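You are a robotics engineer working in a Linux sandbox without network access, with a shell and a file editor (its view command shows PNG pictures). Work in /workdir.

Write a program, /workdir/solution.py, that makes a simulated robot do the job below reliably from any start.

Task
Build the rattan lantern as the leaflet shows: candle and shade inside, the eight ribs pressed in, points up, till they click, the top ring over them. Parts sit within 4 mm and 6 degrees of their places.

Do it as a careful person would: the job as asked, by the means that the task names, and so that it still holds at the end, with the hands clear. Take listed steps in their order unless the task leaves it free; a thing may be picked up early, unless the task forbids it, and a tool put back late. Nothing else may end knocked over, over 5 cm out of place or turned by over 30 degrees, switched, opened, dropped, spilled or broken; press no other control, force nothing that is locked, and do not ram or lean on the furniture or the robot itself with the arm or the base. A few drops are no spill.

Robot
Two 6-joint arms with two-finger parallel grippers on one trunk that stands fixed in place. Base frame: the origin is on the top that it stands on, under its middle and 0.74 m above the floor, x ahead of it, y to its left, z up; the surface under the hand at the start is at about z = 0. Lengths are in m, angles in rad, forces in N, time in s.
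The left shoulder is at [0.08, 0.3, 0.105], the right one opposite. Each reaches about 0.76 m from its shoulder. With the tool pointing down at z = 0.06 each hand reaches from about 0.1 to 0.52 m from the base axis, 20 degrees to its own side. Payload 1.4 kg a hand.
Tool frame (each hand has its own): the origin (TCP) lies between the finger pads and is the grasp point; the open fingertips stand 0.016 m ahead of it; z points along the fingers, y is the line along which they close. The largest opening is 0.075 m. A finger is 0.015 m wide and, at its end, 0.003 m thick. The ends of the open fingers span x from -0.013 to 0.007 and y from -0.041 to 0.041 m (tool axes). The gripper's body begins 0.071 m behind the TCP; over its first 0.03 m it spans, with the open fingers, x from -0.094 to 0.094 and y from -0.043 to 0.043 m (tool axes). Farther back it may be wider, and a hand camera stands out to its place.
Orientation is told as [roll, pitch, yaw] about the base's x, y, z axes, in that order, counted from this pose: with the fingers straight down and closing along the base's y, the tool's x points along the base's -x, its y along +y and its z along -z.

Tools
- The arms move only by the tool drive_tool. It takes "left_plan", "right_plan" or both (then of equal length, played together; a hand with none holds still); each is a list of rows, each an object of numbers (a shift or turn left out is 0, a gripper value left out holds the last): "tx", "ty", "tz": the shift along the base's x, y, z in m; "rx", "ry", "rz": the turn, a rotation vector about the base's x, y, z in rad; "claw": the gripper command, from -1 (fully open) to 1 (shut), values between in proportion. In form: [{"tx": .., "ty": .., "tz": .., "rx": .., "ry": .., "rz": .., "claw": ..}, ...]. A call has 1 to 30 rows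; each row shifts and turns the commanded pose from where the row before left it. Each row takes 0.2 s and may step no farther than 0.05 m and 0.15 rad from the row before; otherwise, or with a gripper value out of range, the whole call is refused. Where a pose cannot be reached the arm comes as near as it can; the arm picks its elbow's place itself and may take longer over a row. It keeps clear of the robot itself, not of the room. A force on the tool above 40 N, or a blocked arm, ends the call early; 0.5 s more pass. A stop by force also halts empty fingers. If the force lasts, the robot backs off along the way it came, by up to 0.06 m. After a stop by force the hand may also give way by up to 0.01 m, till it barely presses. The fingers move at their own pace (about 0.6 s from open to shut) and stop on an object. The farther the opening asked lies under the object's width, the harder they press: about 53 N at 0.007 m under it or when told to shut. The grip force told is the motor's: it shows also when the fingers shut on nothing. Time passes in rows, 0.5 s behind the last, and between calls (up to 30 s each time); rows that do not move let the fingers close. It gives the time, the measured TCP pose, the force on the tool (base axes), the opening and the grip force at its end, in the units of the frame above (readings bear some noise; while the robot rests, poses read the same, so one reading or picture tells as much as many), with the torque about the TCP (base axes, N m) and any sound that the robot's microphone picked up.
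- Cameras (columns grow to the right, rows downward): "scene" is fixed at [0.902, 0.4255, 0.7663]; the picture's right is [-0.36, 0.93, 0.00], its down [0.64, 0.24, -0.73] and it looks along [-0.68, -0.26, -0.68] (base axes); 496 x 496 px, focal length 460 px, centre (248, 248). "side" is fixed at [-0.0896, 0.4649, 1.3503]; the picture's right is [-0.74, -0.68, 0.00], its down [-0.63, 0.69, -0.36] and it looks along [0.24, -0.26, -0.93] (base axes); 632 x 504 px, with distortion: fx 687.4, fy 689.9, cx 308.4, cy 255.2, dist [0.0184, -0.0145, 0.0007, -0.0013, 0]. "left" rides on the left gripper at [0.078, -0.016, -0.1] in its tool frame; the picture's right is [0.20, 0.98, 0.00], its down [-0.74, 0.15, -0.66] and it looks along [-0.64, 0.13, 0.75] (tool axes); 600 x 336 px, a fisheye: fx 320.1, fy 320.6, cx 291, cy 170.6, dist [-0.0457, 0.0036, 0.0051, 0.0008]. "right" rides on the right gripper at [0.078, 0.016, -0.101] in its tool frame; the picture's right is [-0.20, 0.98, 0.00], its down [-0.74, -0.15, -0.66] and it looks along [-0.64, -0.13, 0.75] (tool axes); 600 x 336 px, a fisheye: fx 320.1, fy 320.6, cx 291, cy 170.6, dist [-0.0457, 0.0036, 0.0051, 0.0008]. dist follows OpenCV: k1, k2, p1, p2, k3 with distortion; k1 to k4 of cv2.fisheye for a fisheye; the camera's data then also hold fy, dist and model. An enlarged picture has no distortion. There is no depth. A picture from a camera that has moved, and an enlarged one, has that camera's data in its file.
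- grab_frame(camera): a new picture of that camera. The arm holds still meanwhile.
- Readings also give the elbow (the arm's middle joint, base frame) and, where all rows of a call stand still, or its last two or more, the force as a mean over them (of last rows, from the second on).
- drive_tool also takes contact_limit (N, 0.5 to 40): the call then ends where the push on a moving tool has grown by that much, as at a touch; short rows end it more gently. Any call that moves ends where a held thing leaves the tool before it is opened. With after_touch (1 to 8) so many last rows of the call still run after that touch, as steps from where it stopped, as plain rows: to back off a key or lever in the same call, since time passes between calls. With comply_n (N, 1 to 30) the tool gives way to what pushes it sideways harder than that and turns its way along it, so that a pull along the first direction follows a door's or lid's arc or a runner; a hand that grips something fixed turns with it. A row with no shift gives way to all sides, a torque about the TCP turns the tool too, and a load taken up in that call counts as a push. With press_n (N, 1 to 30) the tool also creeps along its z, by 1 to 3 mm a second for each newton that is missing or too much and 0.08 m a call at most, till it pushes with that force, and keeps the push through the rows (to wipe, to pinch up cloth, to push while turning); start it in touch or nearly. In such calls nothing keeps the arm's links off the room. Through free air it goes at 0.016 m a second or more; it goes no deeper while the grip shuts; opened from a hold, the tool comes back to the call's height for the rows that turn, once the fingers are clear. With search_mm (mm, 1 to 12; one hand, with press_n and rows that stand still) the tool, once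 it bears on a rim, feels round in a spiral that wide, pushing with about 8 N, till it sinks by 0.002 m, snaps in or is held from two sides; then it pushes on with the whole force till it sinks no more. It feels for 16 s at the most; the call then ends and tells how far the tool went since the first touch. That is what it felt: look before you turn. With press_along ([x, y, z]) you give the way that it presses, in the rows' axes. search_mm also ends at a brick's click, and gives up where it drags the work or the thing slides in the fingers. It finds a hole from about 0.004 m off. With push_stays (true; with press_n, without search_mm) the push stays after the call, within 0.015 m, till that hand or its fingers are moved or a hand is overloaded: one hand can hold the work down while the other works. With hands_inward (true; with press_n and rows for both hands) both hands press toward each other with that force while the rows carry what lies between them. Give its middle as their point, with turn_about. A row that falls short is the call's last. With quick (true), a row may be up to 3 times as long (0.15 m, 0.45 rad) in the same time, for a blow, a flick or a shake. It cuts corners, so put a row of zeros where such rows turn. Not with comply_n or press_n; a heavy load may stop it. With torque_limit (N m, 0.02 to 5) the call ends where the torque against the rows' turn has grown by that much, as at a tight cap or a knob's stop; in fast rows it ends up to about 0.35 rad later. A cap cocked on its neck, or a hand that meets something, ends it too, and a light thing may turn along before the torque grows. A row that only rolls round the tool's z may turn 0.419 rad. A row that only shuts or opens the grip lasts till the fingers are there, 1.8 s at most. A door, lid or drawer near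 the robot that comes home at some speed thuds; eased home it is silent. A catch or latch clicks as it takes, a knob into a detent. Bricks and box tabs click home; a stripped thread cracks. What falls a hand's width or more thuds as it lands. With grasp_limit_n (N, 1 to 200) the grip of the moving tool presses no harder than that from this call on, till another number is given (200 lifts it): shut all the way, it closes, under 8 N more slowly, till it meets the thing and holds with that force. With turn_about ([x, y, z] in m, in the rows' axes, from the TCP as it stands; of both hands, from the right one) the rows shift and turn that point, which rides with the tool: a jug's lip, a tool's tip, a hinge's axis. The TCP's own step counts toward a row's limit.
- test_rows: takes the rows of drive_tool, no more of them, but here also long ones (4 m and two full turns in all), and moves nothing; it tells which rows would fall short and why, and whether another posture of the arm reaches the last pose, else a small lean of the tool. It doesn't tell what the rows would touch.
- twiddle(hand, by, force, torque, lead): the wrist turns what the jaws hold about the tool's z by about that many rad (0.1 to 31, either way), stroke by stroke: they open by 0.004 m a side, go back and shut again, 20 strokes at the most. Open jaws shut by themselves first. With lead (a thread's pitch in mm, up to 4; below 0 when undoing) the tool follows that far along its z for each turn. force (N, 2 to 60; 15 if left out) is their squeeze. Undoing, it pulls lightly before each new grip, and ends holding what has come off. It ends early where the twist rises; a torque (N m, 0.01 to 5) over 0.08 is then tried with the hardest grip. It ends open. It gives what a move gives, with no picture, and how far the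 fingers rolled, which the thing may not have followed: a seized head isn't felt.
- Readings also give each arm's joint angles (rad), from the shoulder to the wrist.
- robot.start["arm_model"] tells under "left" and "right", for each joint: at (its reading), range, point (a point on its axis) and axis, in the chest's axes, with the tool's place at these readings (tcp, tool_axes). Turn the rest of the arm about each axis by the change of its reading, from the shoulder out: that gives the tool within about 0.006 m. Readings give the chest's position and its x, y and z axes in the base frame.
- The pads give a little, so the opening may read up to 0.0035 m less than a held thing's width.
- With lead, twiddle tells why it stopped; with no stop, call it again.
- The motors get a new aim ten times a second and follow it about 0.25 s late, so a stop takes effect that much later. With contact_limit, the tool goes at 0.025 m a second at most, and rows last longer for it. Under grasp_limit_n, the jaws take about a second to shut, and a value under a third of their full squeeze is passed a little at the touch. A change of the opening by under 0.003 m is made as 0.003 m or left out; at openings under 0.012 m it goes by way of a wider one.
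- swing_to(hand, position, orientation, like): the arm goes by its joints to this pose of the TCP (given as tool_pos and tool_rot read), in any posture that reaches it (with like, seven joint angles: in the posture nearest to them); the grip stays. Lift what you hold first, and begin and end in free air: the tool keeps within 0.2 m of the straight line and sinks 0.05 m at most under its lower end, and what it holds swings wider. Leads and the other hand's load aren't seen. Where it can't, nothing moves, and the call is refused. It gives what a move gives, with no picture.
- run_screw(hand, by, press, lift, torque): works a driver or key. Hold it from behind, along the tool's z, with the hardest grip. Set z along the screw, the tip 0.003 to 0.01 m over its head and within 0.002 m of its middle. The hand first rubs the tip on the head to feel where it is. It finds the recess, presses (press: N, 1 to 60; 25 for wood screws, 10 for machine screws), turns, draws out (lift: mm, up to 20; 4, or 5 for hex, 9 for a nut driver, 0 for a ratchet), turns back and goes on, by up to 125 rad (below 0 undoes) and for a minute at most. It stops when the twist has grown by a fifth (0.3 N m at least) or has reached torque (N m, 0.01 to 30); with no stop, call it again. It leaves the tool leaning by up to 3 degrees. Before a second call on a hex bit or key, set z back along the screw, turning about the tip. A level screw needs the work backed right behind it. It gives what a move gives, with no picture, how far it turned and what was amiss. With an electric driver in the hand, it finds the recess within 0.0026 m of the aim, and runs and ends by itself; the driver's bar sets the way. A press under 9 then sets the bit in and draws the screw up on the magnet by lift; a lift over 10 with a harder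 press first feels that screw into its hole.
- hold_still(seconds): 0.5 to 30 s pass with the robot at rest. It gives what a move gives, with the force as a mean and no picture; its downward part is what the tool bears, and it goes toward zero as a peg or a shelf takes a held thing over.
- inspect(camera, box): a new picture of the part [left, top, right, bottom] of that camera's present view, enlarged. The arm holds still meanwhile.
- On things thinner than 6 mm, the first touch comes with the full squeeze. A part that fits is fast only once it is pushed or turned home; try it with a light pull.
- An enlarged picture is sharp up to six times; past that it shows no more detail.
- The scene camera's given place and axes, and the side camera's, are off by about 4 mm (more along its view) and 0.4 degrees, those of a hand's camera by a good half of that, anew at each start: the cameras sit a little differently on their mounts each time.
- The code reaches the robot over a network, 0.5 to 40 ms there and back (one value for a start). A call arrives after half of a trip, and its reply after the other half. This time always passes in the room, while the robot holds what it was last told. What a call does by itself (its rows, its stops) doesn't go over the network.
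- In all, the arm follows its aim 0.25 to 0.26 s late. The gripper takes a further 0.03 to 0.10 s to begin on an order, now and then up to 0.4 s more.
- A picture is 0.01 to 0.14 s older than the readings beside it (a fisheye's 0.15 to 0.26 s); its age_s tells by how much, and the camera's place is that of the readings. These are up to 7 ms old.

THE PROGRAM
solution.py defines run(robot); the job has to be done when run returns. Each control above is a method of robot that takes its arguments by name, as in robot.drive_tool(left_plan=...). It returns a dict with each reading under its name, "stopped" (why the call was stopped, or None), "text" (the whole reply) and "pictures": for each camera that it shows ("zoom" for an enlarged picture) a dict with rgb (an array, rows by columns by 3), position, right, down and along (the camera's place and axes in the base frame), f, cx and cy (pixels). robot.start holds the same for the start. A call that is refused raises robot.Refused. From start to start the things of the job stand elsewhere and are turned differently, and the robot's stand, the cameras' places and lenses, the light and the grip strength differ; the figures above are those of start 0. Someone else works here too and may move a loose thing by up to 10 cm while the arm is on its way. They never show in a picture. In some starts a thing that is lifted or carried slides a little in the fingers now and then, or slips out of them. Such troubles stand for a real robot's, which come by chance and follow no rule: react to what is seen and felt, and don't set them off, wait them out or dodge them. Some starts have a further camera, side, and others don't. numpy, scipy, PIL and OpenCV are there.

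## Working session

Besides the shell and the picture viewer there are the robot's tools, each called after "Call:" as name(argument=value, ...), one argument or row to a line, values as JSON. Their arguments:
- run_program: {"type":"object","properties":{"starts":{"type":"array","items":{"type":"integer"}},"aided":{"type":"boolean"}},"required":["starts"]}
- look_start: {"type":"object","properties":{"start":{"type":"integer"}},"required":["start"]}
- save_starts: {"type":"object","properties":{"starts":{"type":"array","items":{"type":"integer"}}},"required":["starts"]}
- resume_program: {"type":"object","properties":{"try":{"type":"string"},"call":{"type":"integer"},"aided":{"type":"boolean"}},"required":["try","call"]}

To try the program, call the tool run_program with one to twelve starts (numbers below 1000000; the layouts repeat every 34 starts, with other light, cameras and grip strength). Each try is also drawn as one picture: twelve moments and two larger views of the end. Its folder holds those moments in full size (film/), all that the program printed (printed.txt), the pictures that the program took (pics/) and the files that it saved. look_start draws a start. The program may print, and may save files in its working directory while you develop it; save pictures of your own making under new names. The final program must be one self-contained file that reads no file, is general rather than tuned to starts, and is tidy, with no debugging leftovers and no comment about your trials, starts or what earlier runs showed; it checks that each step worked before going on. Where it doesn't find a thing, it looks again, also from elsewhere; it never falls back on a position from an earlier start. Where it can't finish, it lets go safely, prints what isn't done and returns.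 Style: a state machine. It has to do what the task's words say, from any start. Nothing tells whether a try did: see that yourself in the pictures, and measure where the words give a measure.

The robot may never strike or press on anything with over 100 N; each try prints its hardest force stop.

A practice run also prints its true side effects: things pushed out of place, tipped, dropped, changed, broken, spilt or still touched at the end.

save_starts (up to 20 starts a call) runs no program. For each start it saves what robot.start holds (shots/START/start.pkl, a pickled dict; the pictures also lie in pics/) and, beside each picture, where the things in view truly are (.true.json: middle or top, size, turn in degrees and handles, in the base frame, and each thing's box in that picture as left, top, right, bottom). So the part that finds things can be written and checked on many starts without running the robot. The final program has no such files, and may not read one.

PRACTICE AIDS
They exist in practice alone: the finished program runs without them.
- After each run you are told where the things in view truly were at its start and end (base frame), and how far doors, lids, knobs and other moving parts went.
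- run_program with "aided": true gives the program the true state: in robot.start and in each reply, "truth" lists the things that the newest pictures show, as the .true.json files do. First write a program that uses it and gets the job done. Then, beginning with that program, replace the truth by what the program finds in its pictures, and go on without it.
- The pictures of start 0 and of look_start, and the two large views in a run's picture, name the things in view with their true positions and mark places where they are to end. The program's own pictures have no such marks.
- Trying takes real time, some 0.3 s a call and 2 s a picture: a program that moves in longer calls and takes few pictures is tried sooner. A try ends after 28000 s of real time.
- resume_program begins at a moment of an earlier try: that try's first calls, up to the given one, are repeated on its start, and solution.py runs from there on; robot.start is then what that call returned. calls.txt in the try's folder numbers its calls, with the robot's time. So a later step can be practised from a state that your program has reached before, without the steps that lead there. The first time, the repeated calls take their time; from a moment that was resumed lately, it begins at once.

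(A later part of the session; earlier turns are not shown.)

```bash
cd /workdir && cat src/g_job.py
```

```text
# ---------------------------------------------------------------- the job

PRESS_FORCES = (5, 10, 13, 16, 19, 23, 27)
MOST_SETBACKS = 11


class Job:
    """The state machine. Each state is a method that returns the next, or None at the end."""

    def __init__(self, robot):
        self.rig = Rig(robot)
        self.sight = Sight(self.rig)
        self.plan = self.held = self.focus = None
        self.setbacks = self.clicks = 0
        self.mishaps = Trouble, robot.Refused, ValueError

    @property
    def world(self):
        return self.sight.world

    def run(self, state):
        while state is not None:
            try:
                state = state()
            except self.mishaps as mishap:
                state = self.setback(f"{state.__name__}: {mishap}", self.recover)

    def setback(self, text, remedy):
        """Count a step that failed or went aside; give the remedy while there is still patience."""
        print(text)
        self.setbacks += 1
        return remedy if self.setbacks <= MOST_SETBACKS else self.give_up

    # What is in the hand

    def in_hand(self):
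        """The held part as it should now be."""
        part = self.plan.part
        part.pose = self.plan.arm.hand @ self.held
        return part

    def hold(self, held):
        self.held = held
        self.plan.arm.load = NO_LOAD if held is None else self.plan.part.kind.balls(held)

    def grip_is_right(self):
        width = METHODS[self.plan.part.kind].width
        return max(width - 0.005, 0.001) < self.plan.arm.width < width + 0.006

    def check_grip(self):
        if not self.grip_is_right():
            raise Trouble(f"the {self.plan.part.kind.name} is not in the fingers")

    def is_holding(self):
        return self.held is not None and self.grip_is_right()

    def has_clicked(self):
        return bool(self.plan.seat) and self.plan.part.kind is RIB and self.rig.clicks > self.clicks

    def loosen(self, shift, tilt):
        """Allow that the held part may have shifted and swung about the fingers by so much."""
        part = self.in_hand()
        play = spread_of(shift, shift, tilt, tilt * (part.kind is RING))
        part.doubt = part.doubt + carried_to(play, self.plan.arm.hand.p, part.pose.p)

    def hand_for(self, shift):
        return self.plan.goal.shifted(shift) @ self.held.inverse

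    def working_space(self):
        """The arm at the first stop and at the goal."""
        plan = self.plan
        hand = plan.goal @ plan.grip
        shifts = plan.stops[0], 0.05 * UP, 0
        return [plan.arm.solid(hand.shifted(shift), plan.arm.load) for shift in shifts]

    def travel(self, goal, opening=None):
        """Take the working arm to the goal; the other makes way if need be."""
        arm, other = self.plan.arm, self.plan.arm.other
        space = [arm.solid(hand, arm.load) for hand in (arm.hand, goal)]
        crowded = other.clearance(other.hand, space[1:]) < 0.04
        if crowded or not arm.travel(goal, self.sight.obstacles(), opening):
            self.sight.park(other, space)
            if not arm.travel(goal, self.sight.obstacles(), opening):
                raise Trouble(f"the {arm.side} arm has no free way")

    def home_in(self, stand_off, first=False):
        """Look at the part to be taken, and keep at this stand-off from it till the looks agree."""
        plan, part = self.plan, self.plan.part
        for look in range(3):
            if self.sight.refind(plan.arm, part, first and not look) < 0.006:
                return
            plan.arm.move(part.pose @ plan.grip @ stand_off)
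        raise Trouble(f"the {part.kind.name}'s place is unsure")

    def miss(self, stop, sure):
        """Measure the held part: how far it is from a stop sideways, and how far it is turned."""
        plan, part = self.plan, self.in_hand()
        fit = self.sight.measure(part, plan.seat, plan.arm.other, self.working_space(), sure)
        self.check_grip()
        if fit is None:
            raise Trouble(f"the {part.kind.name} in the hand is not made out")
        part.doubt = fit.doubt
        self.hold(plan.arm.hand.inverse @ fit.pose)
        gap = fit.pose.gap(plan.goal.shifted(stop))
        return norm(gap[:2]), norm(gap[3:])

    def come_down_to(self, stop):
        """Reach a stop from above, so that the joints' play lies as it will further down."""
        self.plan.arm.move(self.hand_for(stop + 0.005 * UP), self.hand_for(stop), step=0.008)
        self.loosen(0.0005, 0.003)

    def descend(self, beside):
        """Lower the held part stage by stage, mending the aim anew where it pushes a rib out of its
        click; tell whether it got down."""
        plan = self.plan
        for height in METHODS[plan.part.kind].stages:
            for _ in range(3):
                plan.arm.move(self.hand_for(beside + height * UP), step=0.004, touching=height < 0.006)
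                if (self.in_hand().pose.p - plan.goal.p)[2] > max(height, 0) + 0.004:
                    return False
                if self.rig.clicks >= self.clicks:
                    break
        return True

    def let_go(self, doubt):
        """Leave the part, which should be at its goal, and draw the fingers off upward."""
        arm, part = self.plan.arm, self.plan.part
        part.pose, part.doubt = self.plan.goal, doubt
        self.world.loose.append(part)
        self.hold(None)
        arm.grip(min(METHODS[part.kind].width + 0.016, OPEN_WIDTH))
        raised = arm.hand.shifted(np.outer([0.06, 0.05, 0.04, 0.03], UP))
        arm.move(raised[np.argmax(arm.linkage.inverse(raised)[1] > [0.05, 0.05, 0.05, -9])], step=0.015)

    def put_down(self):
        self.plan.arm.move(self.hand_for(0.01 * UP), self.hand_for(-0.001 * UP), step=0.008, touching=True)
        self.let_go(spread_of(0.005, 0.001, 0.05, self.plan.part.kind.spin / 3))

    def back_out(self, seats):
        """Raise the held part to its first stop, and plan anew for the first of these seats that will do."""
        plan, arm = self.plan, self.plan.arm
        height = (self.in_hand().pose.p - plan.goal.p)[2]
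        if height < plan.stops[0][2]:
            arm.move(arm.hand.shifted((plan.stops[0][2] - height) * UP), step=0.01)
        self.loosen(0.003, 0.05)
        plans = (replan(self.world, self.rig, arm, plan.part, self.held.inverse, seat) for seat in seats)
        self.plan = next(filter(None, plans), plan)

    # States

    def begin(self):
        for arm in self.rig.arms.values():
            arm.rise()
        if self.world is None:
            self.sight.find_base()
        return self.calibrate

    def calibrate(self):
        self.sight.calibrate()
        return self.survey

    def survey(self):
        self.sight.survey(self.focus, self.world.open_seats[0].kind)
        return self.choose

    def choose(self):
        """Pick the next seat in the leaflet's order, a part for it and a way to get it there."""
        world = self.world
        if not world.open_seats:
            return self.finish
        kind = world.open_seats[0].kind
        parts = [part for part in world.loose if part.kind is kind]
        if not parts:
            return self.survey
        parts = [part for part in parts if norm((part.middle - world.base.p)[:2]) < BASE_RADIUS + 0.04] or parts
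        if kind is RIB and not any(part.kind is RIB for part in world.built) and not self.setbacks:
            rank_seats(world, self.rig)
        seat = max((seat for seat in world.open_seats if seat.kind is kind),
                   key=lambda seat: any(enters(part, seat) for part in parts))
        parts = [part for part in parts if enters(part, seat)] or parts
        planner = Planner(world, self.rig, parts, seat, self.setbacks / 2)
        self.plan = planner.direct(parts) or planner.indirect()
        if self.plan is None:
            raise Trouble(f"no arm can take the {kind.name} as it lies")
        self.focus, self.clicks = self.plan.part.middle * [1, 1, 0], self.rig.clicks
        return self.approach

    def approach(self):
        """Look whether the part is still there, and go before it."""
        plan, arm, part = self.plan, self.plan.arm, self.plan.part
        hand = part.pose @ plan.grip
        self.world.tried.append(hand)
        space = [arm.solid(one) for one in (hand, lifted(part.pose, hand, plan.lift))]
        if arm.other.clearance(arm.other.hand, space) < 0.04:
            self.sight.park(arm.other, space)
        seen = self.sight.face(arm, part, (hand @ APPROACH @ arm.chain.mount).p)
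        if seen:
            self.sight.refind(arm, part, first=True)
        self.travel(part.pose @ plan.grip @ APPROACH, METHODS[part.kind].opening)
        self.sight.glance(part)
        self.home_in(APPROACH, first=not seen)
        return self.grasp

    def grasp(self):
        """Go round the part, seeing on the way that it is still there; take it and lift it."""
        plan, arm, part = self.plan, self.plan.arm, self.plan.part
        arm.move(part.pose @ plan.grip @ APPROACH, part.pose @ plan.grip @ NEAR)
        self.home_in(NEAR)
        hand = part.pose @ plan.grip
        arm.move(hand, step=0.01, touching=True)
        if self.sight.refind(arm, part) > 0.008:
            raise Trouble(f"the {part.kind.name} has shifted")
        self.world.loose.remove(part)
        taken = arm.hand.inverse @ part.pose
        arm.grip(0)
        self.check_grip()
        self.hold(taken.shifted((plan.grip.inverse.p - taken.p) * LEFT))
        if part.kind is RIB and plan.seat and enters(part, plan.seat) and self.setbacks % 3:
            pose = self.in_hand().pose
            plan.goal = Pose(pose.p + (plan.goal.p - pose.p) * UP, pose.R)
            return self.press
        part.doubt = spread_of()
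        self.loosen(0.003, 0.05)
        arm.move(lifted(part.pose, hand, 0.03), lifted(part.pose, hand, plan.lift), step=0.015)
        return self.carry

    def carry(self):
        self.check_grip()
        self.travel(self.hand_for(self.plan.stops[0]))
        self.check_grip()
        if self.plan.seat is None:
            return self.lay_aside
        self.sight.post(self.plan.arm.other, self.plan.seat, self.working_space())
        return self.align

    def align(self):
        """Go by the stops to just over the seat, mending the aim by what the cameras see."""
        plan, slack = self.plan, METHODS[self.plan.part.kind].slack
        for k, stop in enumerate(plan.stops):
            last = k == len(plan.stops) - 1
            for attempt in range(4):
                if k or attempt:
                    self.come_down_to(stop)
                off, turned = self.miss(stop, slack / 2 if last else 0.0015)
                if off < (slack if last else 0.012) and turned < (0.025 if last else 0.12):
                    break
        return self.insert

    def insert(self):
        """Lower the part into its guide; if it stands on the edge, lift it and line it up anew."""
        plan, kind = self.plan, self.plan.part.kind
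        method = METHODS[kind]
        for attempt in range(8):
            if self.descend((attempt > 1) * 0.8 * method.slack * heading(2.4 * attempt)):
                return self.press if kind is RIB else self.release
            self.come_down_to(plan.stops[-1])
            self.loosen(0.001, 0.03)
            for _ in range(3):
                if self.miss(plan.stops[-1], method.slack / 2)[0] < method.slack:
                    break
                self.come_down_to(plan.stops[-1])
        raise Trouble(f"the {kind.name} does not go in")

    def press(self):
        self.plan.arm.press(self.hand_for(0), PRESS_FORCES, self.has_clicked)
        return self.release

    def release(self):
        self.let_go(spread_of(0.002, 0.002, 0.02, 0.02 * (self.plan.part.kind is RING)))
        if not self.has_clicked():
            self.sight.park(self.plan.arm)
        return self.check

    def check(self):
        """A part is built in once it has clicked (a rib), or is seen to sit in its place, the hand gone."""
        plan, part, world = self.plan, self.plan.part, self.world
        if not self.has_clicked():
            fit = self.sight.measure(part, plan.seat, plan.arm.other, [], 0.0012)
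            if fit is None:
                raise Trouble(f"the {part.kind.name} is not seen in its place")
            part.pose, part.doubt = fit.pose, fit.doubt
            off = part.middle - plan.seat.middle
            if norm(off) > 0.0035 or off[2] > METHODS[part.kind].proud or part.pose.tilt > rad(4):
                return self.setback(f"check: the {part.kind.name} is {norm(off) * 1000:.0f} mm off", self.choose)
        world.loose = [other for other in world.loose if other is not part]
        world.built.append(plan.seat if part.kind is RIB else part)
        world.open_seats.remove(plan.seat)
        self.setbacks, self.clicks = 0, self.rig.clicks
        return self.choose

    def lay_aside(self):
        self.put_down()
        return self.setback(f"The {self.plan.part.kind.name} is laid down, to be taken anew.", self.choose)

    def recover(self):
        """With a part in hand try again or lay it aside; without, clear the view and look round."""
        if self.plan is not None and self.has_clicked():
            return self.check if self.held is None else self.release
        if self.is_holding():
            self.back_out([self.plan.seat, None] if self.setbacks % 3 else [None])
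            return self.carry
        if self.plan is not None:
            self.focus = self.plan.arm.hand.p * [1, 1, 0]
            self.hold(None)
            self.plan.arm.grip(max(self.plan.arm.width, METHODS[self.plan.part.kind].opening))
        for arm in self.rig.arms.values():
            arm.rise()
        if not self.sight.calibrated:
            return self.begin
        for arm in self.rig.arms.values():
            self.sight.park(arm)
        return self.survey

    def finish(self):
        for arm in self.rig.arms.values():
            self.sight.park(arm)
        print("The lantern is built.")

    def give_up(self):
        """Put down what is held, take the hands away and tell what is left to do."""
        if self.is_holding() and not self.has_clicked():
            with suppress(*self.mishaps):
                self.back_out([None])
                self.travel(self.hand_for(self.plan.stops[0]))
                self.put_down()
        if self.held is not None:
            with suppress(*self.mishaps):
                self.plan.arm.touch_down()
                self.let_go(spread_of())
        for arm in self.rig.arms.values():
            with suppress(*self.mishaps):
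                arm.rise()
                self.sight.park(arm)
        left = [seat.kind.name for seat in self.world.open_seats] if self.world else ["all of it"]
        print("Not done:", ", ".join(left) or "drawing the hands back")


def run(robot):
    job = Job(robot)
    job.run(job.begin)
```

```bash
cd /workdir && cat src/e_plan.py
```

```text
# ---------------------------------------------------------------- what is where, and how to move it

@dataclass(eq=False)
class Part:
    kind: Kind
    pose: Pose
    doubt: np.ndarray = None

    def solid(self, margin=0.0):
        return self.kind.solid(self.pose, margin)

    @property
    def middle(self):
        return self.kind.middle(self.pose)


@dataclass
class Method:
    """How a kind is handled.

    grips are hand poses in the part's frame; each may be spun round the part's axis. Their costs
    count for seating the part, and are infinite for those that only serve to move it elsewhere.
    The part rests at the height seat over the base's underside and meets its guide at mouth over
    that. It comes there by the stops (outward, upward), lined up at the last to within slack, and
    is lowered by the stages, which are heights over its seat. It may end so proud of it.
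    """
    grips: Pose
    costs: np.ndarray
    spins: int
    width: float
    opening: float
    seat: float
    mouth: float
    stops: tuple
    slack: float
    stages: tuple = (0.009, -0.003)
    proud: float = 0.0025


def grips_round(lean, short, height):
    """Grips across a round body, leaning from its axis, with the TCP so far short of the axis."""
    return Pose(np.outer(height, UP) - np.outer(short * np.sign(lean), AHEAD), tool_axes(0, rad(lean)))


def candle_method():
    lean, short, height = np.array(
        [(a, 0, 0.036) for a in range(-60, 76, 15)]
        + [(side * a, 0.008, h) for side in (-1, 1) for a in (65, 90, 115) for h in (0.014, 0.029, 0.044)]).T
    return Method(grips_round(lean, short, height), np.where(short, np.inf, 0.5 * (rad(lean) - 0.3) ** 2),
                  spins=36, width=2 * CANDLE_RADIUS, opening=0.066, seat=BASE_HEIGHT, mouth=0.0075,
                  stops=((0, 0.03), (0, 0.012)), slack=0.001)


def shade_method():
    lean, side, over = grid(rad(np.array([0, 10, 20, 30, 40, 50, 60, 68])), [-1, 1], [0, np.pi])
    height = SHADE_HEIGHT / 2 - np.where(lean < 1, 0.008, 0.003)
    grips = Pose(np.outer(side, SHADE_RIM * LEFT) + np.outer(height, UP), tool_axes(0, lean))
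    return Method(Pose(SHADE_HEIGHT / 2 * UP, about(AHEAD, over)) @ grips,
                  np.where(over, np.inf, 3 * (lean - 0.45) ** 2),
                  spins=24, width=2 * SHADE_WIRE + 0.001, opening=0.042, seat=BASE_HEIGHT, mouth=0.0075,
                  stops=((0, FLAME_TOP + 0.018), (0, 0.025), (0, 0.013)), slack=0.0015)


def rib_method():
    """A rib that lies can only be taken with the fingers' very ends."""
    neck = RIB_LENGTH - 0.013
    lean, short, height = np.array(
        [(a, 0.003, neck) for a in range(10, 70, 7)] + [(a, 0.011, neck) for a in (55, 65, 80)]
        + [(side * a, 0.011, h) for side in (-1, 1) for a in (65, 90, 115) for h in (0.02, 0.07, 0.12)]).T
    return Method(grips_round(lean, short, height),
                  np.where(height == neck, (rad(lean) - 0.7) ** 2 + 100 * short, np.inf),
                  spins=36, width=0.012, opening=0.032, seat=BASE_HEIGHT - HOLE_DEPTH, mouth=HOLE_DEPTH,
                  stops=((0.022, HOLE_DEPTH + 0.025), (0, HOLE_DEPTH + 0.004)), slack=0.001,
                  stages=(HOLE_DEPTH + 0.0015, 0.005), proud=0.001)


def ring_method():
    lean, side, spin = grid(rad(np.arange(10, 51, 10)), [-1, 1], rad(np.array([0, 15, 30])))
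    tips = 0.016 * np.cos(lean) + 0.007 * np.sin(lean)
    places = np.outer(side, (RING_RADIUS + RING_BORE) / 2 * LEFT) + np.outer(tips + 0.002, UP)
    stand_out = RIB_LENGTH - HOLE_DEPTH - SHADE_HEIGHT
    return Method(Pose(np.zeros(3), about(UP, spin)) @ Pose(places, tool_axes(0, lean)),
                  2 * (lean - 0.35) ** 2,
                  spins=8, width=RING_RADIUS - RING_BORE, opening=0.058, seat=BASE_HEIGHT + SHADE_HEIGHT,
                  mouth=stand_out, stops=((0, stand_out + 0.02), (0, stand_out + 0.005)), slack=0.0012,
                  stages=(0.031, 0.025, 0.019, 0.013, 0.007, 0.0005))


METHODS = {CANDLE: candle_method(), SHADE: shade_method(), RIB: rib_method(), RING: ring_method()}
TABLE = Block(Pose(np.zeros(3)), [-1, -2, -1], [2, 2, BOARD])
POST = Drum(Pose(np.zeros(3)), 0.055, 0, 0.5)
UNSEEN = Block(Pose(np.zeros(3)), [0.13, -2, -1], [2, 2, 0.165])


class World:
    """The base, the parts that are built in, those that lie about, and what stands round them.

    tried lists the hand poses with which a part was to be taken; a second try had better differ.
    """

    def __init__(self, base):
        self.base, self.built, self.loose, self.racks, self.tried = base, [], [], [], []
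        self.open_seats = [Part(kind, base @ Pose(place + method.seat * UP))
                           for kind, method in METHODS.items()
                           for place in (HOLES if kind is RIB else np.zeros((1, 3)))]
        self.board = base.p + np.c_[tuple(grid(np.linspace(-0.1, 0.14, 12), np.linspace(-0.38, 0.38, 30), [0]))]
        # The arms keep out of the space behind the board, where the leaflet stands, and beside it.
        self.bounds = [POST, Block(Pose(base.p + 0.165 * AHEAD, about(LEFT, 0.28)), [0, -0.45, 0], [0.4, 0.45, 0.28]),
                       Block(Pose(base.p), [0.03, 0.46, -1], [1, 1, 0.14]),
                       Block(Pose(base.p), [0.03, -1, -1], [1, -0.46, 0.14])]

    def screens(self, but=None, margin=0.0):
        """The solids that can hide something."""
        parts = [Part(BASE, self.base)] + self.built + self.loose
        return [part.solid(margin) for part in parts if part is not but] + self.racks

    def obstacles(self, but=None):
        flames = [Drum(part.pose, 0.006, 0, FLAME_TOP) for part in self.built + self.loose
                  if part.kind is CANDLE and part is not but]
        collar = Drum(self.base, COLLAR_OUTER, 0, BASE_HEIGHT + 0.008)
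        return self.screens(but) + flames + [collar] + self.bounds

    def twins(self, kind, but=None):
        return [part.solid(0.002) for part in self.built + self.loose if part.kind is kind and part is not but]

    def missing(self, kind):
        return sum(seat.kind is kind for seat in self.open_seats) - sum(part.kind is kind for part in self.loose)

    def racks_under(self, parts):
        """Ribs that stand on the board stand in a rack, which runs on to the next of them."""
        feet = np.array([part.pose.p * [1, 1, 0] for part in parts if part.kind is RIB and part.pose.tilt < 0.3
                         and norm(part.pose.p - self.base.p) > BASE_RADIUS])
        rows = [sorted(feet - foot, key=norm)[:2][-1] for foot in feet]
        return [Block(Pose(foot, about(UP, bearing(row))), [-0.03, -0.016, 0], [0.03, 0.016, 0.035])
                for foot, row in zip(feet, rows)]

    def note_racks(self):
        self.racks += [new for new in self.racks_under(self.loose)
                       if all(norm(rack.pose.p - new.pose.p) > 0.02 for rack in self.racks)]

    def shape(self, pose, eye):
        """The outline of the lantern as far as it is built, for a base at this pose."""
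        edges = base_shape(pose, eye)
        for part in self.built:
            if part.kind is RIB:
                edges += rib_waist(pose @ self.base.inverse @ part.pose, eye)
        return edges

    def stops(self, seat):
        """The shifts from a seat to the stops on the way to it."""
        out = unit((seat.pose.p - self.base.p) * [1, 1, 0])
        return [outward * out + upward * UP for outward, upward in METHODS[seat.kind].stops]

    def wish_for(self, seat, unlike=()):
        """The view that is needed to line a part up with its seat, with the base for reference."""
        kind, low = seat.kind, METHODS[seat.kind].mouth + 0.002
        points = kind.rims(seat.pose, (low, low + (0.045 if kind is RIB else kind.height)))
        base = self.base.at(1.15 * HOLES + (BASE_HEIGHT + 0.001) * UP)
        return Wish(points, 0.25 + kind.radius, 45, unlike, base, self.twins(kind))

    def free_places(self, part, random):
        """Poses in which this part could rest on the board, clear of everything else."""
        kind, count = part.kind, 2500
        places = self.base.p + random.uniform([-0.08, -0.3, 0], [0.1, 0.34, 0], (count, 3))
        lying = random.random(count) < (1 if kind is RIB else 0.9 * (part.pose.tilt > 1))
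        axes = about(heading(random.uniform(-np.pi, np.pi, count)), lying * np.pi / 2)
        middles = places + np.outer(np.where(lying, kind.radius, kind.height / 2), UP)
        poses = Pose(middles, axes) @ Pose(-kind.height / 2 * UP)
        balls = kind.balls(Pose(np.zeros(3)))
        gaps = nearest(self.obstacles(part), poses.at(balls[:, :3])) - balls[:, 3]
        return [poses[k] for k in np.flatnonzero(gaps.min(-1) > 0.025)[:60]]


@dataclass
class Plan:
    """Take the part with this grip, lift it so far, and bring it to the goal by these shifts."""
    cost: float
    arm: Arm
    part: Part
    grip: Pose
    lift: float
    goal: Pose = None
    stops: list = None
    seat: Part = None


APPROACH, NEAR = Pose([0, 0, -0.075]), Pose([0, 0, -0.03])
LIFTS = (0.12, 0.08, 0.05)
ASIDE = [0.05 * UP]


def spun(part, pose, grips):
    """Each grip spun round the part's axis; for a pose that lies, counted from straight above."""
    count = METHODS[part.kind].spins
    angles = bearing(pose.R[2]) * (pose.tilt > 1) + np.arange(count) * 2 * np.pi / count
    return Pose(np.zeros(3), about(UP, angles)) @ grips[:, None]


def lifted(pose, hands, height):
    """A standing part is drawn out along its axis."""
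    return hands.shifted(height * (pose.z if pose.tilt < 0.35 else UP))


def strain(arm, passes, solids, width, floor):
    """How awkward it is for the arm to go through these arrays of hand poses; inf where it can't."""
    angles, room = zip(*map(arm.linkage.inverse, passes))
    room = np.min(room, axis=0)
    q, able = angles[0], room > 0.1
    cost = np.where(able, 0.08 / np.maximum(room, 0.1) + 0.6 * (q[..., 4] - np.pi / 2) ** 2 + 0.1 * q[..., 5] ** 2, np.inf)
    gap = np.full(cost.shape, 0.02)
    for hands in passes:
        if able.any():
            centres, radii = arm.balls(hands[able], width)
            height = centres[..., 2] - radii - floor
            fingers = np.s_[..., len(LINK_RADII):len(LINK_RADII) + 2 * len(FINGER)]
            height[fingers] += 0.0135
            gaps = np.minimum(arm.clearance(hands[able], solids, width), np.where(height.min(-1) > 0.012, 1, 0))
            gap[able] = np.minimum(gap[able], gaps)
            able &= gap > 0.001
    return np.where(able, cost + 3 * (1 - gap / 0.02) ** 2, np.inf)


def pickings(world, arm, part, grips):
    """For each grip, the cost, the spun grip and the lift of the best way to take the part."""
    method, grips = METHODS[part.kind], spun(part, part.pose, grips)
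    hands = part.pose @ grips
    floor = min(BOARD, part.kind.rims(part.pose)[:, 2].min())
    lift = np.select([arm.linkage.inverse(lifted(part.pose, hands, h))[1] > 0.15 for h in LIFTS], LIFTS, LIFTS[-1])
    passes = [hands, hands @ APPROACH, lifted(part.pose, hands, lift[..., None])]
    cost = strain(arm, passes, world.obstacles(part), method.opening, floor) + 4 * (LIFTS[0] - lift)
    for old in world.tried:
        cost += 2 * np.exp(-(norm(hands.p - old.p, axis=-1) / 0.02) ** 2
                           - (norm(hands.R - old.R, axis=(-2, -1)) / 0.5) ** 2)
    best = np.arange(len(cost)), cost.argmin(1)
    return cost[best], grips[best], lift[best]


def placings(world, arm, part, grips, goal, stops):
    """For each grip, the cost and the hand pose of the best way to put the part down at the goal."""
    method = METHODS[part.kind]
    hands = goal @ spun(part, goal, grips)
    passes = [hands, hands.shifted(stops[0]), hands.shifted(0.035 * UP)]
    cost = strain(arm, passes, world.obstacles(part), method.width + 0.012, BOARD)
    best = np.arange(len(cost)), cost.argmin(1)
    return cost[best], hands[best]


def enters(part, seat):
    """Whether a part stands in the guide of this seat."""
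    off = part.pose.p - seat.pose.p
    return norm(off[:2]) < 0.008 and off[2] < METHODS[part.kind].mouth and part.pose.tilt < 0.2


def blindness(world, arm, seat, hand, grips):
    """For each grip, a cost if neither the other arm's camera nor the arm's own could watch the seat."""
    wish, worker, watcher = world.wish_for(seat), arm.solid(hand), arm.other
    hands, missed = watcher.vantages(wish, world.screens() + [worker])
    free = watcher.clearance(hands[:360], world.obstacles() + [TABLE, worker], 0) > 0.035
    hidden = np.r_[missed[:360][free], [1] * 3][:3].mean()
    foot = (grips @ arm.chain.mount).inverse.p
    lens = arm.rig.lenses[arm.side]
    sheltered = hidden_by(world.screens(), wish.needed, (hand @ arm.chain.mount).p).mean()
    return 5 * hidden * np.where(lens.inside(lens.project(foot), 10), 0.3 + 0.7 * sheltered, 1)


def cheapest(plans):
    return min((plan for plan in plans if np.isfinite(plan.cost)), key=lambda plan: plan.cost, default=None)


class Planner:
    """Plans for one seat. The more chance, the more its plans differ from time to time."""

    def __init__(self, world, rig, parts, seat, chance):
        self.world, self.rig, self.parts, self.seat, self.chance = world, rig, parts, seat, chance
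        method = METHODS[seat.kind]
        fit = np.isfinite(method.costs)
        self.grips, self.stops, self.seatings = method.grips[fit], world.stops(seat), {}
        for arm in rig.arms.values():
            cost, hands = placings(world, arm, parts[0], self.grips, seat.pose, self.stops)
            if np.isfinite(cost).any():
                if seat.kind is RIB:
                    cost = cost + blindness(world, arm, seat, hands[cost.argmin()], self.grips)
                self.seatings[arm] = cost + method.costs[fit], hands

    def join(self, arm, part, taking, putting, *target):
        (first, grips, lifts), (second, hands) = taking, putting
        cost = first + second + self.chance * self.rig.random.random(len(first))
        k = cost.argmin()
        return Plan(cost[k], arm, part, grips[k], lifts[k], hands[k] @ grips[k].inverse, *target)

    def direct(self, parts):
        """The best way to bring one of these parts straight to the seat, or None."""
        return cheapest(self.join(arm, part, pickings(self.world, arm, part, self.grips), putting,
                                  self.stops, self.seat)
                        for arm, putting in self.seatings.items() for part in parts)

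    def indirect(self):
        """The best way to lay a part down elsewhere so that it can be seated from there, or None."""
        plans = []
        for part in self.parts[:2]:
            takings = {}
            for arm in self.rig.arms.values():
                cost, grips, lifts = pickings(self.world, arm, part, METHODS[part.kind].grips)
                best = np.argsort(cost)[:min(np.isfinite(cost).sum(), 8)]
                if len(best):
                    takings[arm] = cost[best], grips[best], lifts[best]
            for place in self.world.free_places(part, self.rig.random):
                first = cheapest(
                    self.join(arm, part, taking, placings(self.world, arm, part, taking[1], place, ASIDE), ASIDE)
                    for arm, taking in takings.items())
                if first is not None:
                    first.cost += self.prospect(part, place)
                    plans.append(first)
        return cheapest(plans)

    def prospect(self, part, place):
        """The cost of seating the part if it lay at this place."""
        pose, part.pose = part.pose, place
        plan = self.direct([part])
        part.pose = pose
        return 20 if plan is None else plan.cost


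def rank_seats(world, rig):
    """Put those of the ribs' seats first that would be much harder to fill with the others filled."""
    seats, ribs = ([one for one in some if one.kind is RIB] for some in (world.open_seats, world.loose))
    grips = METHODS[RIB].grips[np.isfinite(METHODS[RIB].costs)]
    supply = {arm: np.mean([min(pickings(world, arm, rib, grips)[0].min(), 5) for rib in ribs])
              for arm in rig.arms.values()}

    def effort(seat, filled):
        later = copy(world)
        later.built = world.built + [other for other in filled if other is not seat]
        seatings = Planner(later, rig, ribs, seat, 0).seatings
        return min([cost.min() + supply[arm] for arm, (cost, _) in seatings.items()] + [20])

    foot = min(supply, key=supply.get).foot
    world.open_seats[:len(seats)] = sorted(
        seats, key=lambda seat: effort(seat, []) - effort(seat, seats) - 3 * norm(seat.pose.p - foot))


def replan(world, rig, arm, part, grip, seat):
    """A way to put down a part that is held with this grip: at the seat, or with None anywhere free."""
    places, stops = (world.free_places(part, rig.random), ASIDE) if seat is None else ([seat.pose], world.stops(seat))
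    plans = []
    for place in places:
        cost, hands = placings(world, arm, part, grip[None], place, stops)
        plans.append(Plan(cost[0], arm, part, grip, 0, hands[0] @ grip.inverse, stops, seat))
    return cheapest(plans)
```

```bash
cd /workdir && cat src/b_view.py src/b_xfind.py
```

```text
# ---------------------------------------------------------------- pictures

# Mixes of the logarithms of red, green and blue.
LIGHT, RED, WARM, BROWN, WHITE, PALE = range(6)
CHANNELS = np.array([[0.5, 0.5, 0], [2.5, -2.5, 0], [1.2, 0.3, -1.5], [2, -1, -1],
                     [-1.5, -0.4, 2.4], [-2, 1.2, 1]], np.float32)


def camera_pose(picture):
    axes = np.transpose([picture["right"], picture["down"], picture["along"]])
    return Pose(picture["position"], squared_up(axes))


def sample(image, uv):
    """The image's values at an array of places."""
    flat = np.asarray(uv, np.float32).reshape(-1, 2)
    count = len(flat)
    flat = np.resize(flat, (count // 1024 + 1, 1024, 2))
    values = cv2.remap(image, flat, None, cv2.INTER_LINEAR, borderMode=cv2.BORDER_REPLICATE)
    return values.reshape(-1, *image.shape[2:])[:count].reshape(uv.shape[:-1] + image.shape[2:])


class Lens:
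    def __init__(self, picture):
        self.size = np.array(picture["rgb"].shape[1::-1])
        self.f = np.array([picture["f"], picture.get("fy", picture["f"])])
        self.centre = np.array([picture["cx"], picture["cy"]]) - 0.5
        self.dist, self.model = picture.get("dist"), picture.get("model")

    def project(self, local):
        xy, z, k = local[..., :2], local[..., 2:], self.dist
        if self.model == "fisheye":
            r = norm(xy, axis=-1, keepdims=True) + 1e-12
            t = np.minimum(np.arctan2(r, z), 1.4)
            xy = xy / r * t * np.polyval([k[3], k[2], k[1], k[0], 1], t * t)
        else:
            xy = xy / np.maximum(z, 1e-3)
            if k is not None:
                r2 = np.minimum((xy ** 2).sum(-1, keepdims=True), 1.5)
                slant = np.array([k[3], k[2]])
                xy = (xy * (np.polyval([k[4], k[1], k[0], 1], r2) + 2 * (xy @ slant)[..., None])
                      + r2 * slant)
        return xy * self.f + self.centre

    def ray(self, uv):
        """The direction in which a pixel looks."""
        xy = np.zeros(uv.shape)
        for _ in range(3):
            xy += (uv - self.project(self.ideal_ray(xy))) / self.f
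        return self.ideal_ray(xy)

    def ideal_ray(self, xy):
        r = norm(xy, axis=-1, keepdims=True)
        t = r if self.model == "fisheye" else np.arctan(r)
        return np.concatenate([unit(xy) * np.sin(t), np.cos(t)], -1)

    def inside(self, uv, margin=2):
        return ((uv >= margin) & (uv <= self.size - 1 - margin)).all(-1)


class View:
    """A picture, the best guess of its camera's pose with its covariance, and the arms in it."""

    def __init__(self, name, picture, pose, doubt, angles, arms):
        self.name, self.pose, self.doubt, self.angles, self.arms = name, pose, doubt, angles, arms
        self.rgb, self.lens = picture["rgb"], Lens(picture)
        self.log = np.log(cv2.GaussianBlur(self.rgb.astype(np.float32), (0, 0), 0.6) + 8)

    @property
    def tint(self):
        red, green, blue = cv2.split(self.log)
        return np.dstack([red - green, green - blue, green])

    @cached_property
    def clear(self):
        return self.free_of(self.arms, 5)

    def free_of(self, solids, step):
        """A picture that is 0 where one of the solids lies along the line of sight, else 1."""
        size = self.lens.size
        centres = [(np.arange(n) + 0.5) * side / n - 0.5 for side, n in zip(size, size // step)]
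        ends = self.pose.at(3 * self.lens.ray(np.dstack(np.meshgrid(*centres))))
        return cv2.resize(np.uint8(~hidden_by(solids, ends, self.pose.p)), tuple(size))

    def project(self, points, pose=None):
        return self.lens.project((pose or self.pose).local(points))

    def blur_at(self, point):
        """How far off, by the camera's doubt and the pixels' size, it may show a point."""
        lever = lever_of(point[None], self.pose.p)[0]
        return np.hypot(np.sqrt(np.trace(lever @ self.doubt @ lever.T) / 3),
                        norm(point - self.pose.p) / self.lens.f[0])

    def slopes(self, channel, blur, uv):
        """A channel's gradient at these places, scaled so that a step of height h reads h."""
        blur, flat, size = max(blur, 1.0), uv.reshape(-1, 2), self.lens.size
        low = np.clip(flat.min(0) - 3 * blur - 2, 0, size - 4).astype(int)
        high = np.clip(flat.max(0) + 3 * blur + 3, low + 4, size).astype(int)
        patch = cv2.transform(self.log[low[1]:high[1], low[0]:high[0]], CHANNELS[channel][None])
        smooth = cv2.GaussianBlur(patch, (0, 0), blur)
        gradient = cv2.merge([cv2.Sobel(smooth, -1, *way, ksize=1) for way in ((1, 0), (0, 1))])
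        return sample(gradient, uv - low) * (1.25 * np.hypot(blur, 1.0))


# ---------------------------------------------------------------- fitting outlines

class Edge:
    """Points of an outline, across which a channel rises (sign 1), falls (-1) or just changes (0)."""

    def __init__(self, points, along, outward, channel, sign, slack=0.0003):
        self.points, self.channel, self.sign, self.slack = points, channel, sign, slack
        self.along = np.broadcast_to(along, points.shape)
        self.outward = np.broadcast_to(outward, points.shape)

    def only(self, keep):
        return Edge(self.points[keep], self.along[keep], self.outward[keep],
                    self.channel, self.sign, self.slack)


def circle(pose, radius, height, count, *look):
    out = heading(np.arange(count) * 2 * np.pi / count)
    return Edge(pose.at(radius * out + height * UP), np.cross(UP, out) @ pose.R.T, out @ pose.R.T, *look)


def arc(pose, radius, height, count, eye, near, *look):
    """The half of a circle that faces the eye (near), or the other half."""
    edge = circle(pose, radius, height, count, *look)
    facing = (edge.outward * unit(eye - edge.points)).sum(1)
    return edge.only(facing > 0.1 if near else facing < -0.1)


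def collar(pose, radius, height, count, eye, near, way, *look):
    """An arc that is crossed along the cylinder, upward (way 1) or downward (-1)."""
    edge = arc(pose, radius, height, count, eye, near, *look)
    return Edge(edge.points, edge.along, way * pose.z, *look)


def end(pose, radius, height, count, eye, way, *look):
    """The outline of a cylinder's upper (way 1) or lower (-1) end."""
    turned_away = way * (pose.local(eye)[2] - height) < 0
    return collar(pose, radius, height, count, eye, turned_away, way, *look)


def flanks(pose, radii, heights, count, eye, *look):
    """The two straight sides of a cylinder or cone as the eye sees them."""
    local, radii = pose.local(eye), np.broadcast_to(radii, 2)
    level = radii[0] + (radii[1] - radii[0]) * (local[2] - heights[0]) / (heights[1] - heights[0])
    spread = np.arccos(np.clip(level / norm(local[:2]), -0.95, 0.95))
    edges = []
    for out in heading(bearing(local) + np.array([-spread, spread])):
        low, high = pose.at(np.outer(radii, out) + np.outer(heights, UP))
        edges.append(Edge(np.linspace(low, high, count), unit(high - low), pose.R @ out, *look))
    return edges


def padded(edge, thickness, eye):
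    """The outline of a round wire that is laid along the edge, on its outward side."""
    across = unit(np.cross(edge.along, eye - edge.points))
    across *= np.sign((across * edge.outward).sum(1, keepdims=True))
    return Edge(edge.points + thickness * across, edge.along, across, edge.channel, edge.sign, edge.slack)


def root_of(covariance):
    values, vectors = np.linalg.eigh(covariance)
    return vectors * np.sqrt(np.maximum(values, 0))


def spread_of(xy=0.0, z=0.0, tilt=0.0, spin=0.0):
    return np.diag([xy, xy, z, tilt, tilt, spin]) ** 2


def lever_of(points, centre):
    """How points move with a shift and a turn about the centre."""
    turning = np.cross(np.eye(3)[:, None], points - centre).transpose(1, 2, 0)
    return np.concatenate([np.broadcast_to(np.eye(3), turning.shape), turning], 2)


def carrier(source, point):
    """Tells a shift and turn about the source as one about the point."""
    return np.vstack([lever_of(point[None], source)[0], np.eye(6)[3:]])


def carried_to(doubt, source, point):
    return carrier(source, point) @ doubt @ carrier(source, point).T


class Trace:
    """An edge as it should appear in one view, linear in the unknowns of a fit."""

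    def __init__(self, index, view, edge, eye, motion, mask):
        self.index, self.view, self.edge, self.mask = index, view, edge, mask
        self.uv = view.project(edge.points, eye)
        moved = view.project(edge.points + 1e-5 * np.eye(3)[:, None], eye)
        gain = ((moved - self.uv) / 1e-5).transpose(1, 2, 0)
        along = unit(np.einsum("nij,nj->ni", gain, edge.along))
        normal = along[:, ::-1] * [1, -1]
        side = np.einsum("ni,nij,nj->n", normal, gain, edge.outward)
        self.normal = normal * ((edge.sign or 1) * np.sign(side))[:, None]
        self.scale = norm(np.einsum("ni,nij->nj", normal, gain), axis=1).mean()
        self.J = gain @ motion

    def rows(self, size):
        """How far each point moves across the edge, in metres, with each unknown."""
        rows, eye = np.zeros((len(self.uv), size)), 6 * self.index + 6
        rows[:, np.r_[:6, eye:eye + 6]] = np.einsum("ni,nij->nj", self.normal, self.J) / self.scale
        return rows

    def contrast(self, uv, blur):
        slopes = self.view.slopes(self.edge.channel, blur, uv)
        contrast = (slopes * self.normal).sum(-1) * self.view.lens.inside(uv)
        if self.edge.sign == 0:
            contrast = 0.7 * np.abs(contrast)
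        return contrast if self.mask is None else contrast * sample(self.mask, uv)

    def scores(self, steps, blur):
        shifts = (steps @ self.J.reshape(-1, steps.shape[1]).T).reshape(len(steps), -1, 2)
        contrast = self.contrast(self.uv + shifts, blur * self.scale)
        return np.maximum(np.tanh(contrast / 0.2), -0.3).sum(1)

    def offsets(self, width):
        """Per point, how far off (in metres) the best edge lies, and its contrast."""
        pixels = max(width * self.scale, 2.5)
        s = np.linspace(-pixels, pixels, 21)
        profile = self.contrast(self.uv + s[:, None, None] * self.normal, pixels / 4)
        k = np.clip((profile * (1 - 0.4 * (s / pixels) ** 2)[:, None]).argmax(0), 1, 19)
        before, peak, after = (profile[k + d, np.arange(len(k))] for d in (-1, 0, 1))
        fine = (before - after) / np.minimum(2 * (before - 2 * peak + after), -1e-9)
        offset = (s[k] + np.clip(fine, -2, 2) * (s[1] - s[0])) / self.scale
        return offset, np.where(np.abs(fine) < 2, peak, 0)


class Fit:
    """Finds a shape's pose in some views, while the cameras may shift within their doubt.

    shape(pose, eye) lists the edges that an eye at that place sees. The arms and the solids
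    may hide some of them; where the twins of the shape show, the pictures are ignored.
    """

    def __init__(self, views, shape, pose, doubt, solids=(), twins=(), grain=0.003):
        self.views, self.shape, self.solids, self.guess = views, shape, list(solids), pose
        self.masks = [view.free_of(twins, 4) if twins else None for view in views]
        self.roots = [root_of(doubt)] + [root_of(view.doubt) for view in views]
        self.u = np.zeros(6 * len(self.roots))
        self.search(grain)
        for width in (0.7, 0.4, 0.25, 0.2):
            self.refine(width * grain)
        self.pose = self.poses()[0]

    def poses(self):
        guesses = [self.guess] + [view.pose for view in self.views]
        return [guess.nudged(root @ u)
                for guess, root, u in zip(guesses, self.roots, self.u.reshape(-1, 6))]

    def traces(self):
        pose, *eyes = self.poses()
        found = []
        for k, (view, eye, mask) in enumerate(zip(self.views, eyes, self.masks)):
            edges = self.shape(pose, eye.p)
            points = np.vstack([edge.points for edge in edges])
            uv = view.project(points, eye)
            visible = view.lens.inside(uv) & ~hidden_by(view.arms + self.solids, points, eye.p)
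            if mask is not None:
                visible &= sample(mask, uv) > 0.5
            for edge, keep in zip(edges, np.split(visible, np.cumsum([len(e.points) for e in edges]))):
                if keep.sum() < 3:
                    continue
                edge = edge.only(keep)
                motion = np.dstack([lever_of(edge.points, pose.p) @ self.roots[0],
                                    -lever_of(edge.points, eye.p) @ self.roots[k + 1]])
                found.append(Trace(k, view, edge, eye, motion, mask))
        return found

    def search(self, grain):
        """Draw many poses, keep those that the edges favour, and narrow down on them."""
        random, size = np.random.default_rng(0), len(self.u)
        tries = min(len(self.views), 5)
        best, firmness, count = self.u[None], 0.7 * np.eye(size), 3000
        for blur, kept in ((1.0, 60), (0.7, 30), (0.5, 15), (0.35, 8), (0.25, 1)):
            traces = self.traces()
            if not traces:
                return
            # Each pose is tried with several shifts of each camera, and keeps the best of them.
            noise = random.standard_normal((int(count / tries ** 0.7), size))
            cloud = best[np.arange(len(noise)) % len(best)] + noise @ root_of(np.linalg.inv(firmness)).T
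            cloud = np.tile(np.vstack([best, cloud]), (tries, 1, 1))
            wobble = root_of(np.linalg.inv(firmness[6:, 6:]))
            cloud[1:, :, 6:] += random.standard_normal(cloud[1:, :, 6:].shape) @ wobble.T
            cloud = cloud.reshape(tries, -1, len(self.roots), 6)
            merits = -0.002 * (cloud ** 2).sum(-1) / np.r_[1, [len(self.views)] * len(self.views)]
            points = sum(len(trace.uv) for trace in traces)
            for t in traces:
                steps = (cloud - self.u.reshape(-1, 6))[:, :, [0, t.index + 1]].reshape(-1, 12)
                merits[..., t.index + 1] += t.scores(steps, blur * grain).reshape(tries, -1) / points
            cloud = np.take_along_axis(cloud, merits.argmax(0)[None, ..., None], 0).reshape(-1, size)
            best, count = cloud[np.argsort(-merits.max(0).sum(-1))[:kept]], 900
            self.u = best[0]
            across = np.vstack([trace.rows(size) for trace in traces])
            firmness = across.T @ across / points / (0.35 * blur * grain) ** 2 + 4 * np.eye(size)

    def refine(self, width):
        traces, size = self.traces(), len(self.u)
        self.H, self.b = np.zeros((size, size)), np.zeros(size)
        self.seen, self.expected = np.zeros((2, len(self.views)))
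        self.weakest = 0.0
        if traces:
            rows, offsets, weights, widths, owner = [], [], [], [], []
            for t in traces:
                offset, contrast = t.offsets(width)
                slack = np.hypot(t.edge.slack, 0.5 / t.scale)
                rows.append(t.rows(size))
                offsets.append(offset)
                clear = np.clip(contrast / 0.05 - 1, 0, 1)
                weights.append([clear, clear * min(1, 8 / len(offset)) / slack ** 2])
                widths.append(np.full(len(offset), max(width / 2, slack)))
                owner.append(np.tile([t.index, t.edge.channel], (len(offset), 1)))
            rows, offsets, widths, owner = map(np.concatenate, (rows, offsets, widths, owner))
            clear, weights = np.concatenate(weights, axis=1)
            step = np.zeros(size)
            for _ in range(4):
                misfit = (offsets - rows @ step) / widths
                w = weights / (1 + misfit ** 2) ** 2
                self.H, pull = (rows.T * w) @ rows, (rows.T * w) @ offsets
                step = np.linalg.solve(self.H + np.eye(size), pull - self.u)
            self.b = pull + self.H @ self.u
            self.u = self.u + step
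            seen, (views, channels) = clear * (np.abs(misfit) < 1.5), owner.T
            self.seen, self.expected = (np.bincount(views, w, len(self.views)) for w in (seen, None))
            self.weakest = ((np.bincount(channels, seen, len(CHANNELS)) + 2)
                            / (np.bincount(channels, None, len(CHANNELS)) + 2)).min()
        firmness = self.H + np.eye(size)
        self.doubt = self.roots[0] @ np.linalg.inv(firmness)[:6, :6] @ self.roots[0].T
        self.eye_doubts = [root @ np.linalg.inv(firmness[k:k + 6, k:k + 6]) @ root.T
                           for k, root in zip(range(6, size, 6), self.roots[1:])]
        self.support = self.seen.sum() / max(self.expected.sum(), 30)
        self.supports = np.sort(self.seen / np.maximum(self.expected, 30))[::-1]

    @property
    def proof(self):
        """The share of the outline that shows in the three best views."""
        return self.supports[:3].sum() / 3

    def sighting(self):
        """What the only view alone says of its camera: a pose and its information."""
        H, back = self.H[6:, 6:], np.linalg.inv(self.roots[1])
        u = np.linalg.solve(H + 1e-3 * np.eye(6), self.b[6:])
        return self.views[0].pose.nudged(self.roots[1] @ u), back.T @ H @ back


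# ---------------------------------------------------------------- finding parts

STANDING, FALLEN = (0, 0.08), (np.pi / 2, 0.3)


def board_tint(views, board):
    """The colour of these points of the board, as the views of one camera show it."""
    tints = []
    for view in views:
        uv = view.project(board)
        tints.append(sample(view.tint, uv)[view.lens.inside(uv) & (sample(view.clear, uv) > 0.5)])
    tints = np.vstack(tints)
    return np.median(tints if len(tints) > 20 else views[0].tint.reshape(-1, 3), axis=0)


def base_places(view):
    """Where on the board the view shows a dark red collar on a light disc, the likeliest first."""
    step = 0.002
    x, y = np.mgrid[0.05:0.65:step, -0.7:0.7:step]
    uv = view.project(np.dstack([x, y, 0 * x + BOARD + BASE_HEIGHT + COLLAR_HEIGHT / 2]))
    reach = int(BASE_RADIUS / step) - 4
    r = step * norm(np.mgrid[-reach:reach + 1, -reach:reach + 1], axis=0)
    disc = np.float32(r < reach * step)
    collar = disc * ((r > COLLAR_INNER) & (r < COLLAR_OUTER))
    pattern = collar / collar.sum() - (disc - collar) / (disc - collar).sum()
    score = np.full(x.shape, np.inf)
    for channel, sign in (RED, 1), (LIGHT, -1):
        image = sign * sample(view.log @ CHANNELS[channel], uv) * view.lens.inside(uv)
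        contrast, mean, square = (cv2.filter2D(values, -1, kernel) for values, kernel in (
            (image, pattern), (image, disc / disc.sum()), (image ** 2, disc / disc.sum())))
        score = np.minimum(score, contrast / np.sqrt(np.abs(square - mean ** 2) + 0.01))
    peaks = (score == cv2.dilate(score, np.ones((31, 31)))) & (score > 0.6)
    return np.c_[x[peaks], y[peaks], 0 * x[peaks] + BOARD][np.argsort(-score[peaks])]


def spaced(places, merits, spacing):
    """The best entry of each box of this size, the best first."""
    order = np.argsort(-merits)
    first = np.unique(np.floor(places[order] / spacing) @ [1, 1e3, 1e6], return_index=True)[1]
    return order[np.sort(first)]


class Volume:
    """The space over the table in cells, each telling how much like a kind the views show it.

    Where a view shows one of the known solids, it tells nothing.
    """

    CELL, CORNER, SIZE = 0.004, np.array([-0.02, -0.736, 0.0]), np.array([176, 368, 48])

    def __init__(self, views, kind, board, known):
        total, count = np.zeros((2, *self.SIZE[::-1]), np.float32)
        y, x = np.mgrid[2:self.SIZE[1]:4, 2:self.SIZE[0]:4]
        usual = {name: board_tint([view for view in views if view.name == name], board)
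                 for name in {view.name for view in views}}
        for view in views:
            tint = view.tint - usual[view.name]
            inside = np.minimum(tint - kind.tint[0], kind.tint[1] - tint) / [0.06, 0.06, 0.3]
            likeness = np.clip(inside + 0.5, 0, 1).prod(-1)
            clear = view.clear * view.free_of(known, 5)
            image = np.float32(np.dstack([likeness * clear, clear]))
            image /= 1 + (view.blur_at(board.mean(0)) / 0.006) ** 4
            for level in range(self.SIZE[2]):
                coarse = self.CORNER + self.CELL * np.dstack([x, y, 0 * x + level + 0.5])
                uv = cv2.resize(np.float32(view.project(coarse)), None, fx=4, fy=4)
                seen = cv2.remap(image, uv, None, cv2.INTER_LINEAR)
                total[level] += seen[..., 0]
                count[level] += seen[..., 1]
        self.kind, self.cells = kind, np.pad((total / (count + 0.5)).T ** 2, 1)
        self.random = np.random.default_rng(len(views))
        self.reach = np.array([kind.radius, kind.radius, kind.height / 2]) + 0.012
        points = self.random.uniform(-self.reach, self.reach, (8000, 3))
        heights = points[:, 2] + kind.height / 2
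        depth = kind.bulk(Pose(-kind.height / 2 * UP)).distance(points)
        banded = (heights > kind.band[0]) & (heights < kind.band[1])
        self.body = points[(depth < -0.0015) & ~banded][:90]
        self.halo = np.vstack([points[(depth > 0.005) & (depth < 0.012)][:80],
                               points[(depth < -0.0015) & banded][:6],
                               np.outer([-1, -0.96, 0.96, 1], self.reach * UP)])

    def at(self, points):
        index = np.clip(((points - self.CORNER) / self.CELL + 1).astype(int), 0, self.SIZE + 1)
        return self.cells[index[..., 0], index[..., 1], index[..., 2]]

    def merit(self, centred, tilt):
        """How well a body fills likely cells, stands out, and rests as such things do."""
        body, halo = centred.at(self.body), centred.at(self.halo)
        low, top = body[..., 2].min(-1), body[..., 2].max(-1, keepdims=True)
        filled, around = (np.average(self.at(points), -1, np.maximum(
            1 - np.abs(points[..., 2] - top) / self.kind.lit, 0.03)) for points in (body, halo))
        return (filled - around - 10 * np.abs(low - np.clip(low, 0, 0.045))
                - 2 * np.maximum(low - BOARD - 0.004, 0) - 0.02 * np.abs(centred.tilt - tilt[0]) / tilt[1])

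    def candidates(self, taken, tilt):
        """Merits and poses outside the taken solids, the best first; tilt is a mean and a scatter."""
        random, count = self.random, 30000
        cells = np.argwhere(self.cells > 0.1)
        places = self.CORNER + self.CELL * (cells - 0.5)
        weights = np.float64(self.cells[tuple(cells.T)]) ** 2
        for solid in taken:
            weights *= solid.distance(places) > 0.004
        if weights.sum() == 0:
            return []
        axes = about(heading(random.uniform(0, 2 * np.pi, count)), random.normal(*tilt, count))
        poses = Pose(random.choice(places, count, p=weights / weights.sum()), axes)
        poses = poses @ Pose(-random.choice(self.body, count))
        freedom = np.r_[[1] * 3, [1 / self.reach.max()] * 3]
        for kept, step, rounds in (1500, 0.005, 12), (300, 0.003, 25), (80, 0.002, 30):
            merits = np.concatenate([self.merit(poses[k:k + 1500], tilt)
                                     for k in range(0, len(poses.p), 1500)])
            best = spaced(poses.p, merits, 4 * step)[:kept]
            p, R, merits = poses.p[best], poses.R[best], merits[best]
            for _ in range(rounds):
                jitter = random.normal(0, step, (len(p), 6)) * freedom
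                jitter[:, :3] += random.normal(0, 2 * step, (len(p), 1)) * R[..., 2]
                tried = Pose(p, R).nudged(jitter * random.random((len(p), 1)))
                scores = self.merit(tried, tilt)
                better = scores > merits
                p[better], R[better], merits[better] = tried.p[better], tried.R[better], scores[better]
            poses = Pose(p, R)
        found, taken = [], list(taken)
        for k in np.argsort(-merits)[:np.count_nonzero(merits > 0.04)]:
            body, axis = poses[k].at(self.body), poses[k].z * np.sign(poses[k].z[2])
            if all(np.mean(solid.distance(body) < 0.004) < 0.4 for solid in taken):
                pose = Pose(poses[k].p - self.kind.height / 2 * axis, swing(UP, axis))
                found.append((merits[k], pose))
                taken.append(self.kind.bulk(pose))
        return found
```

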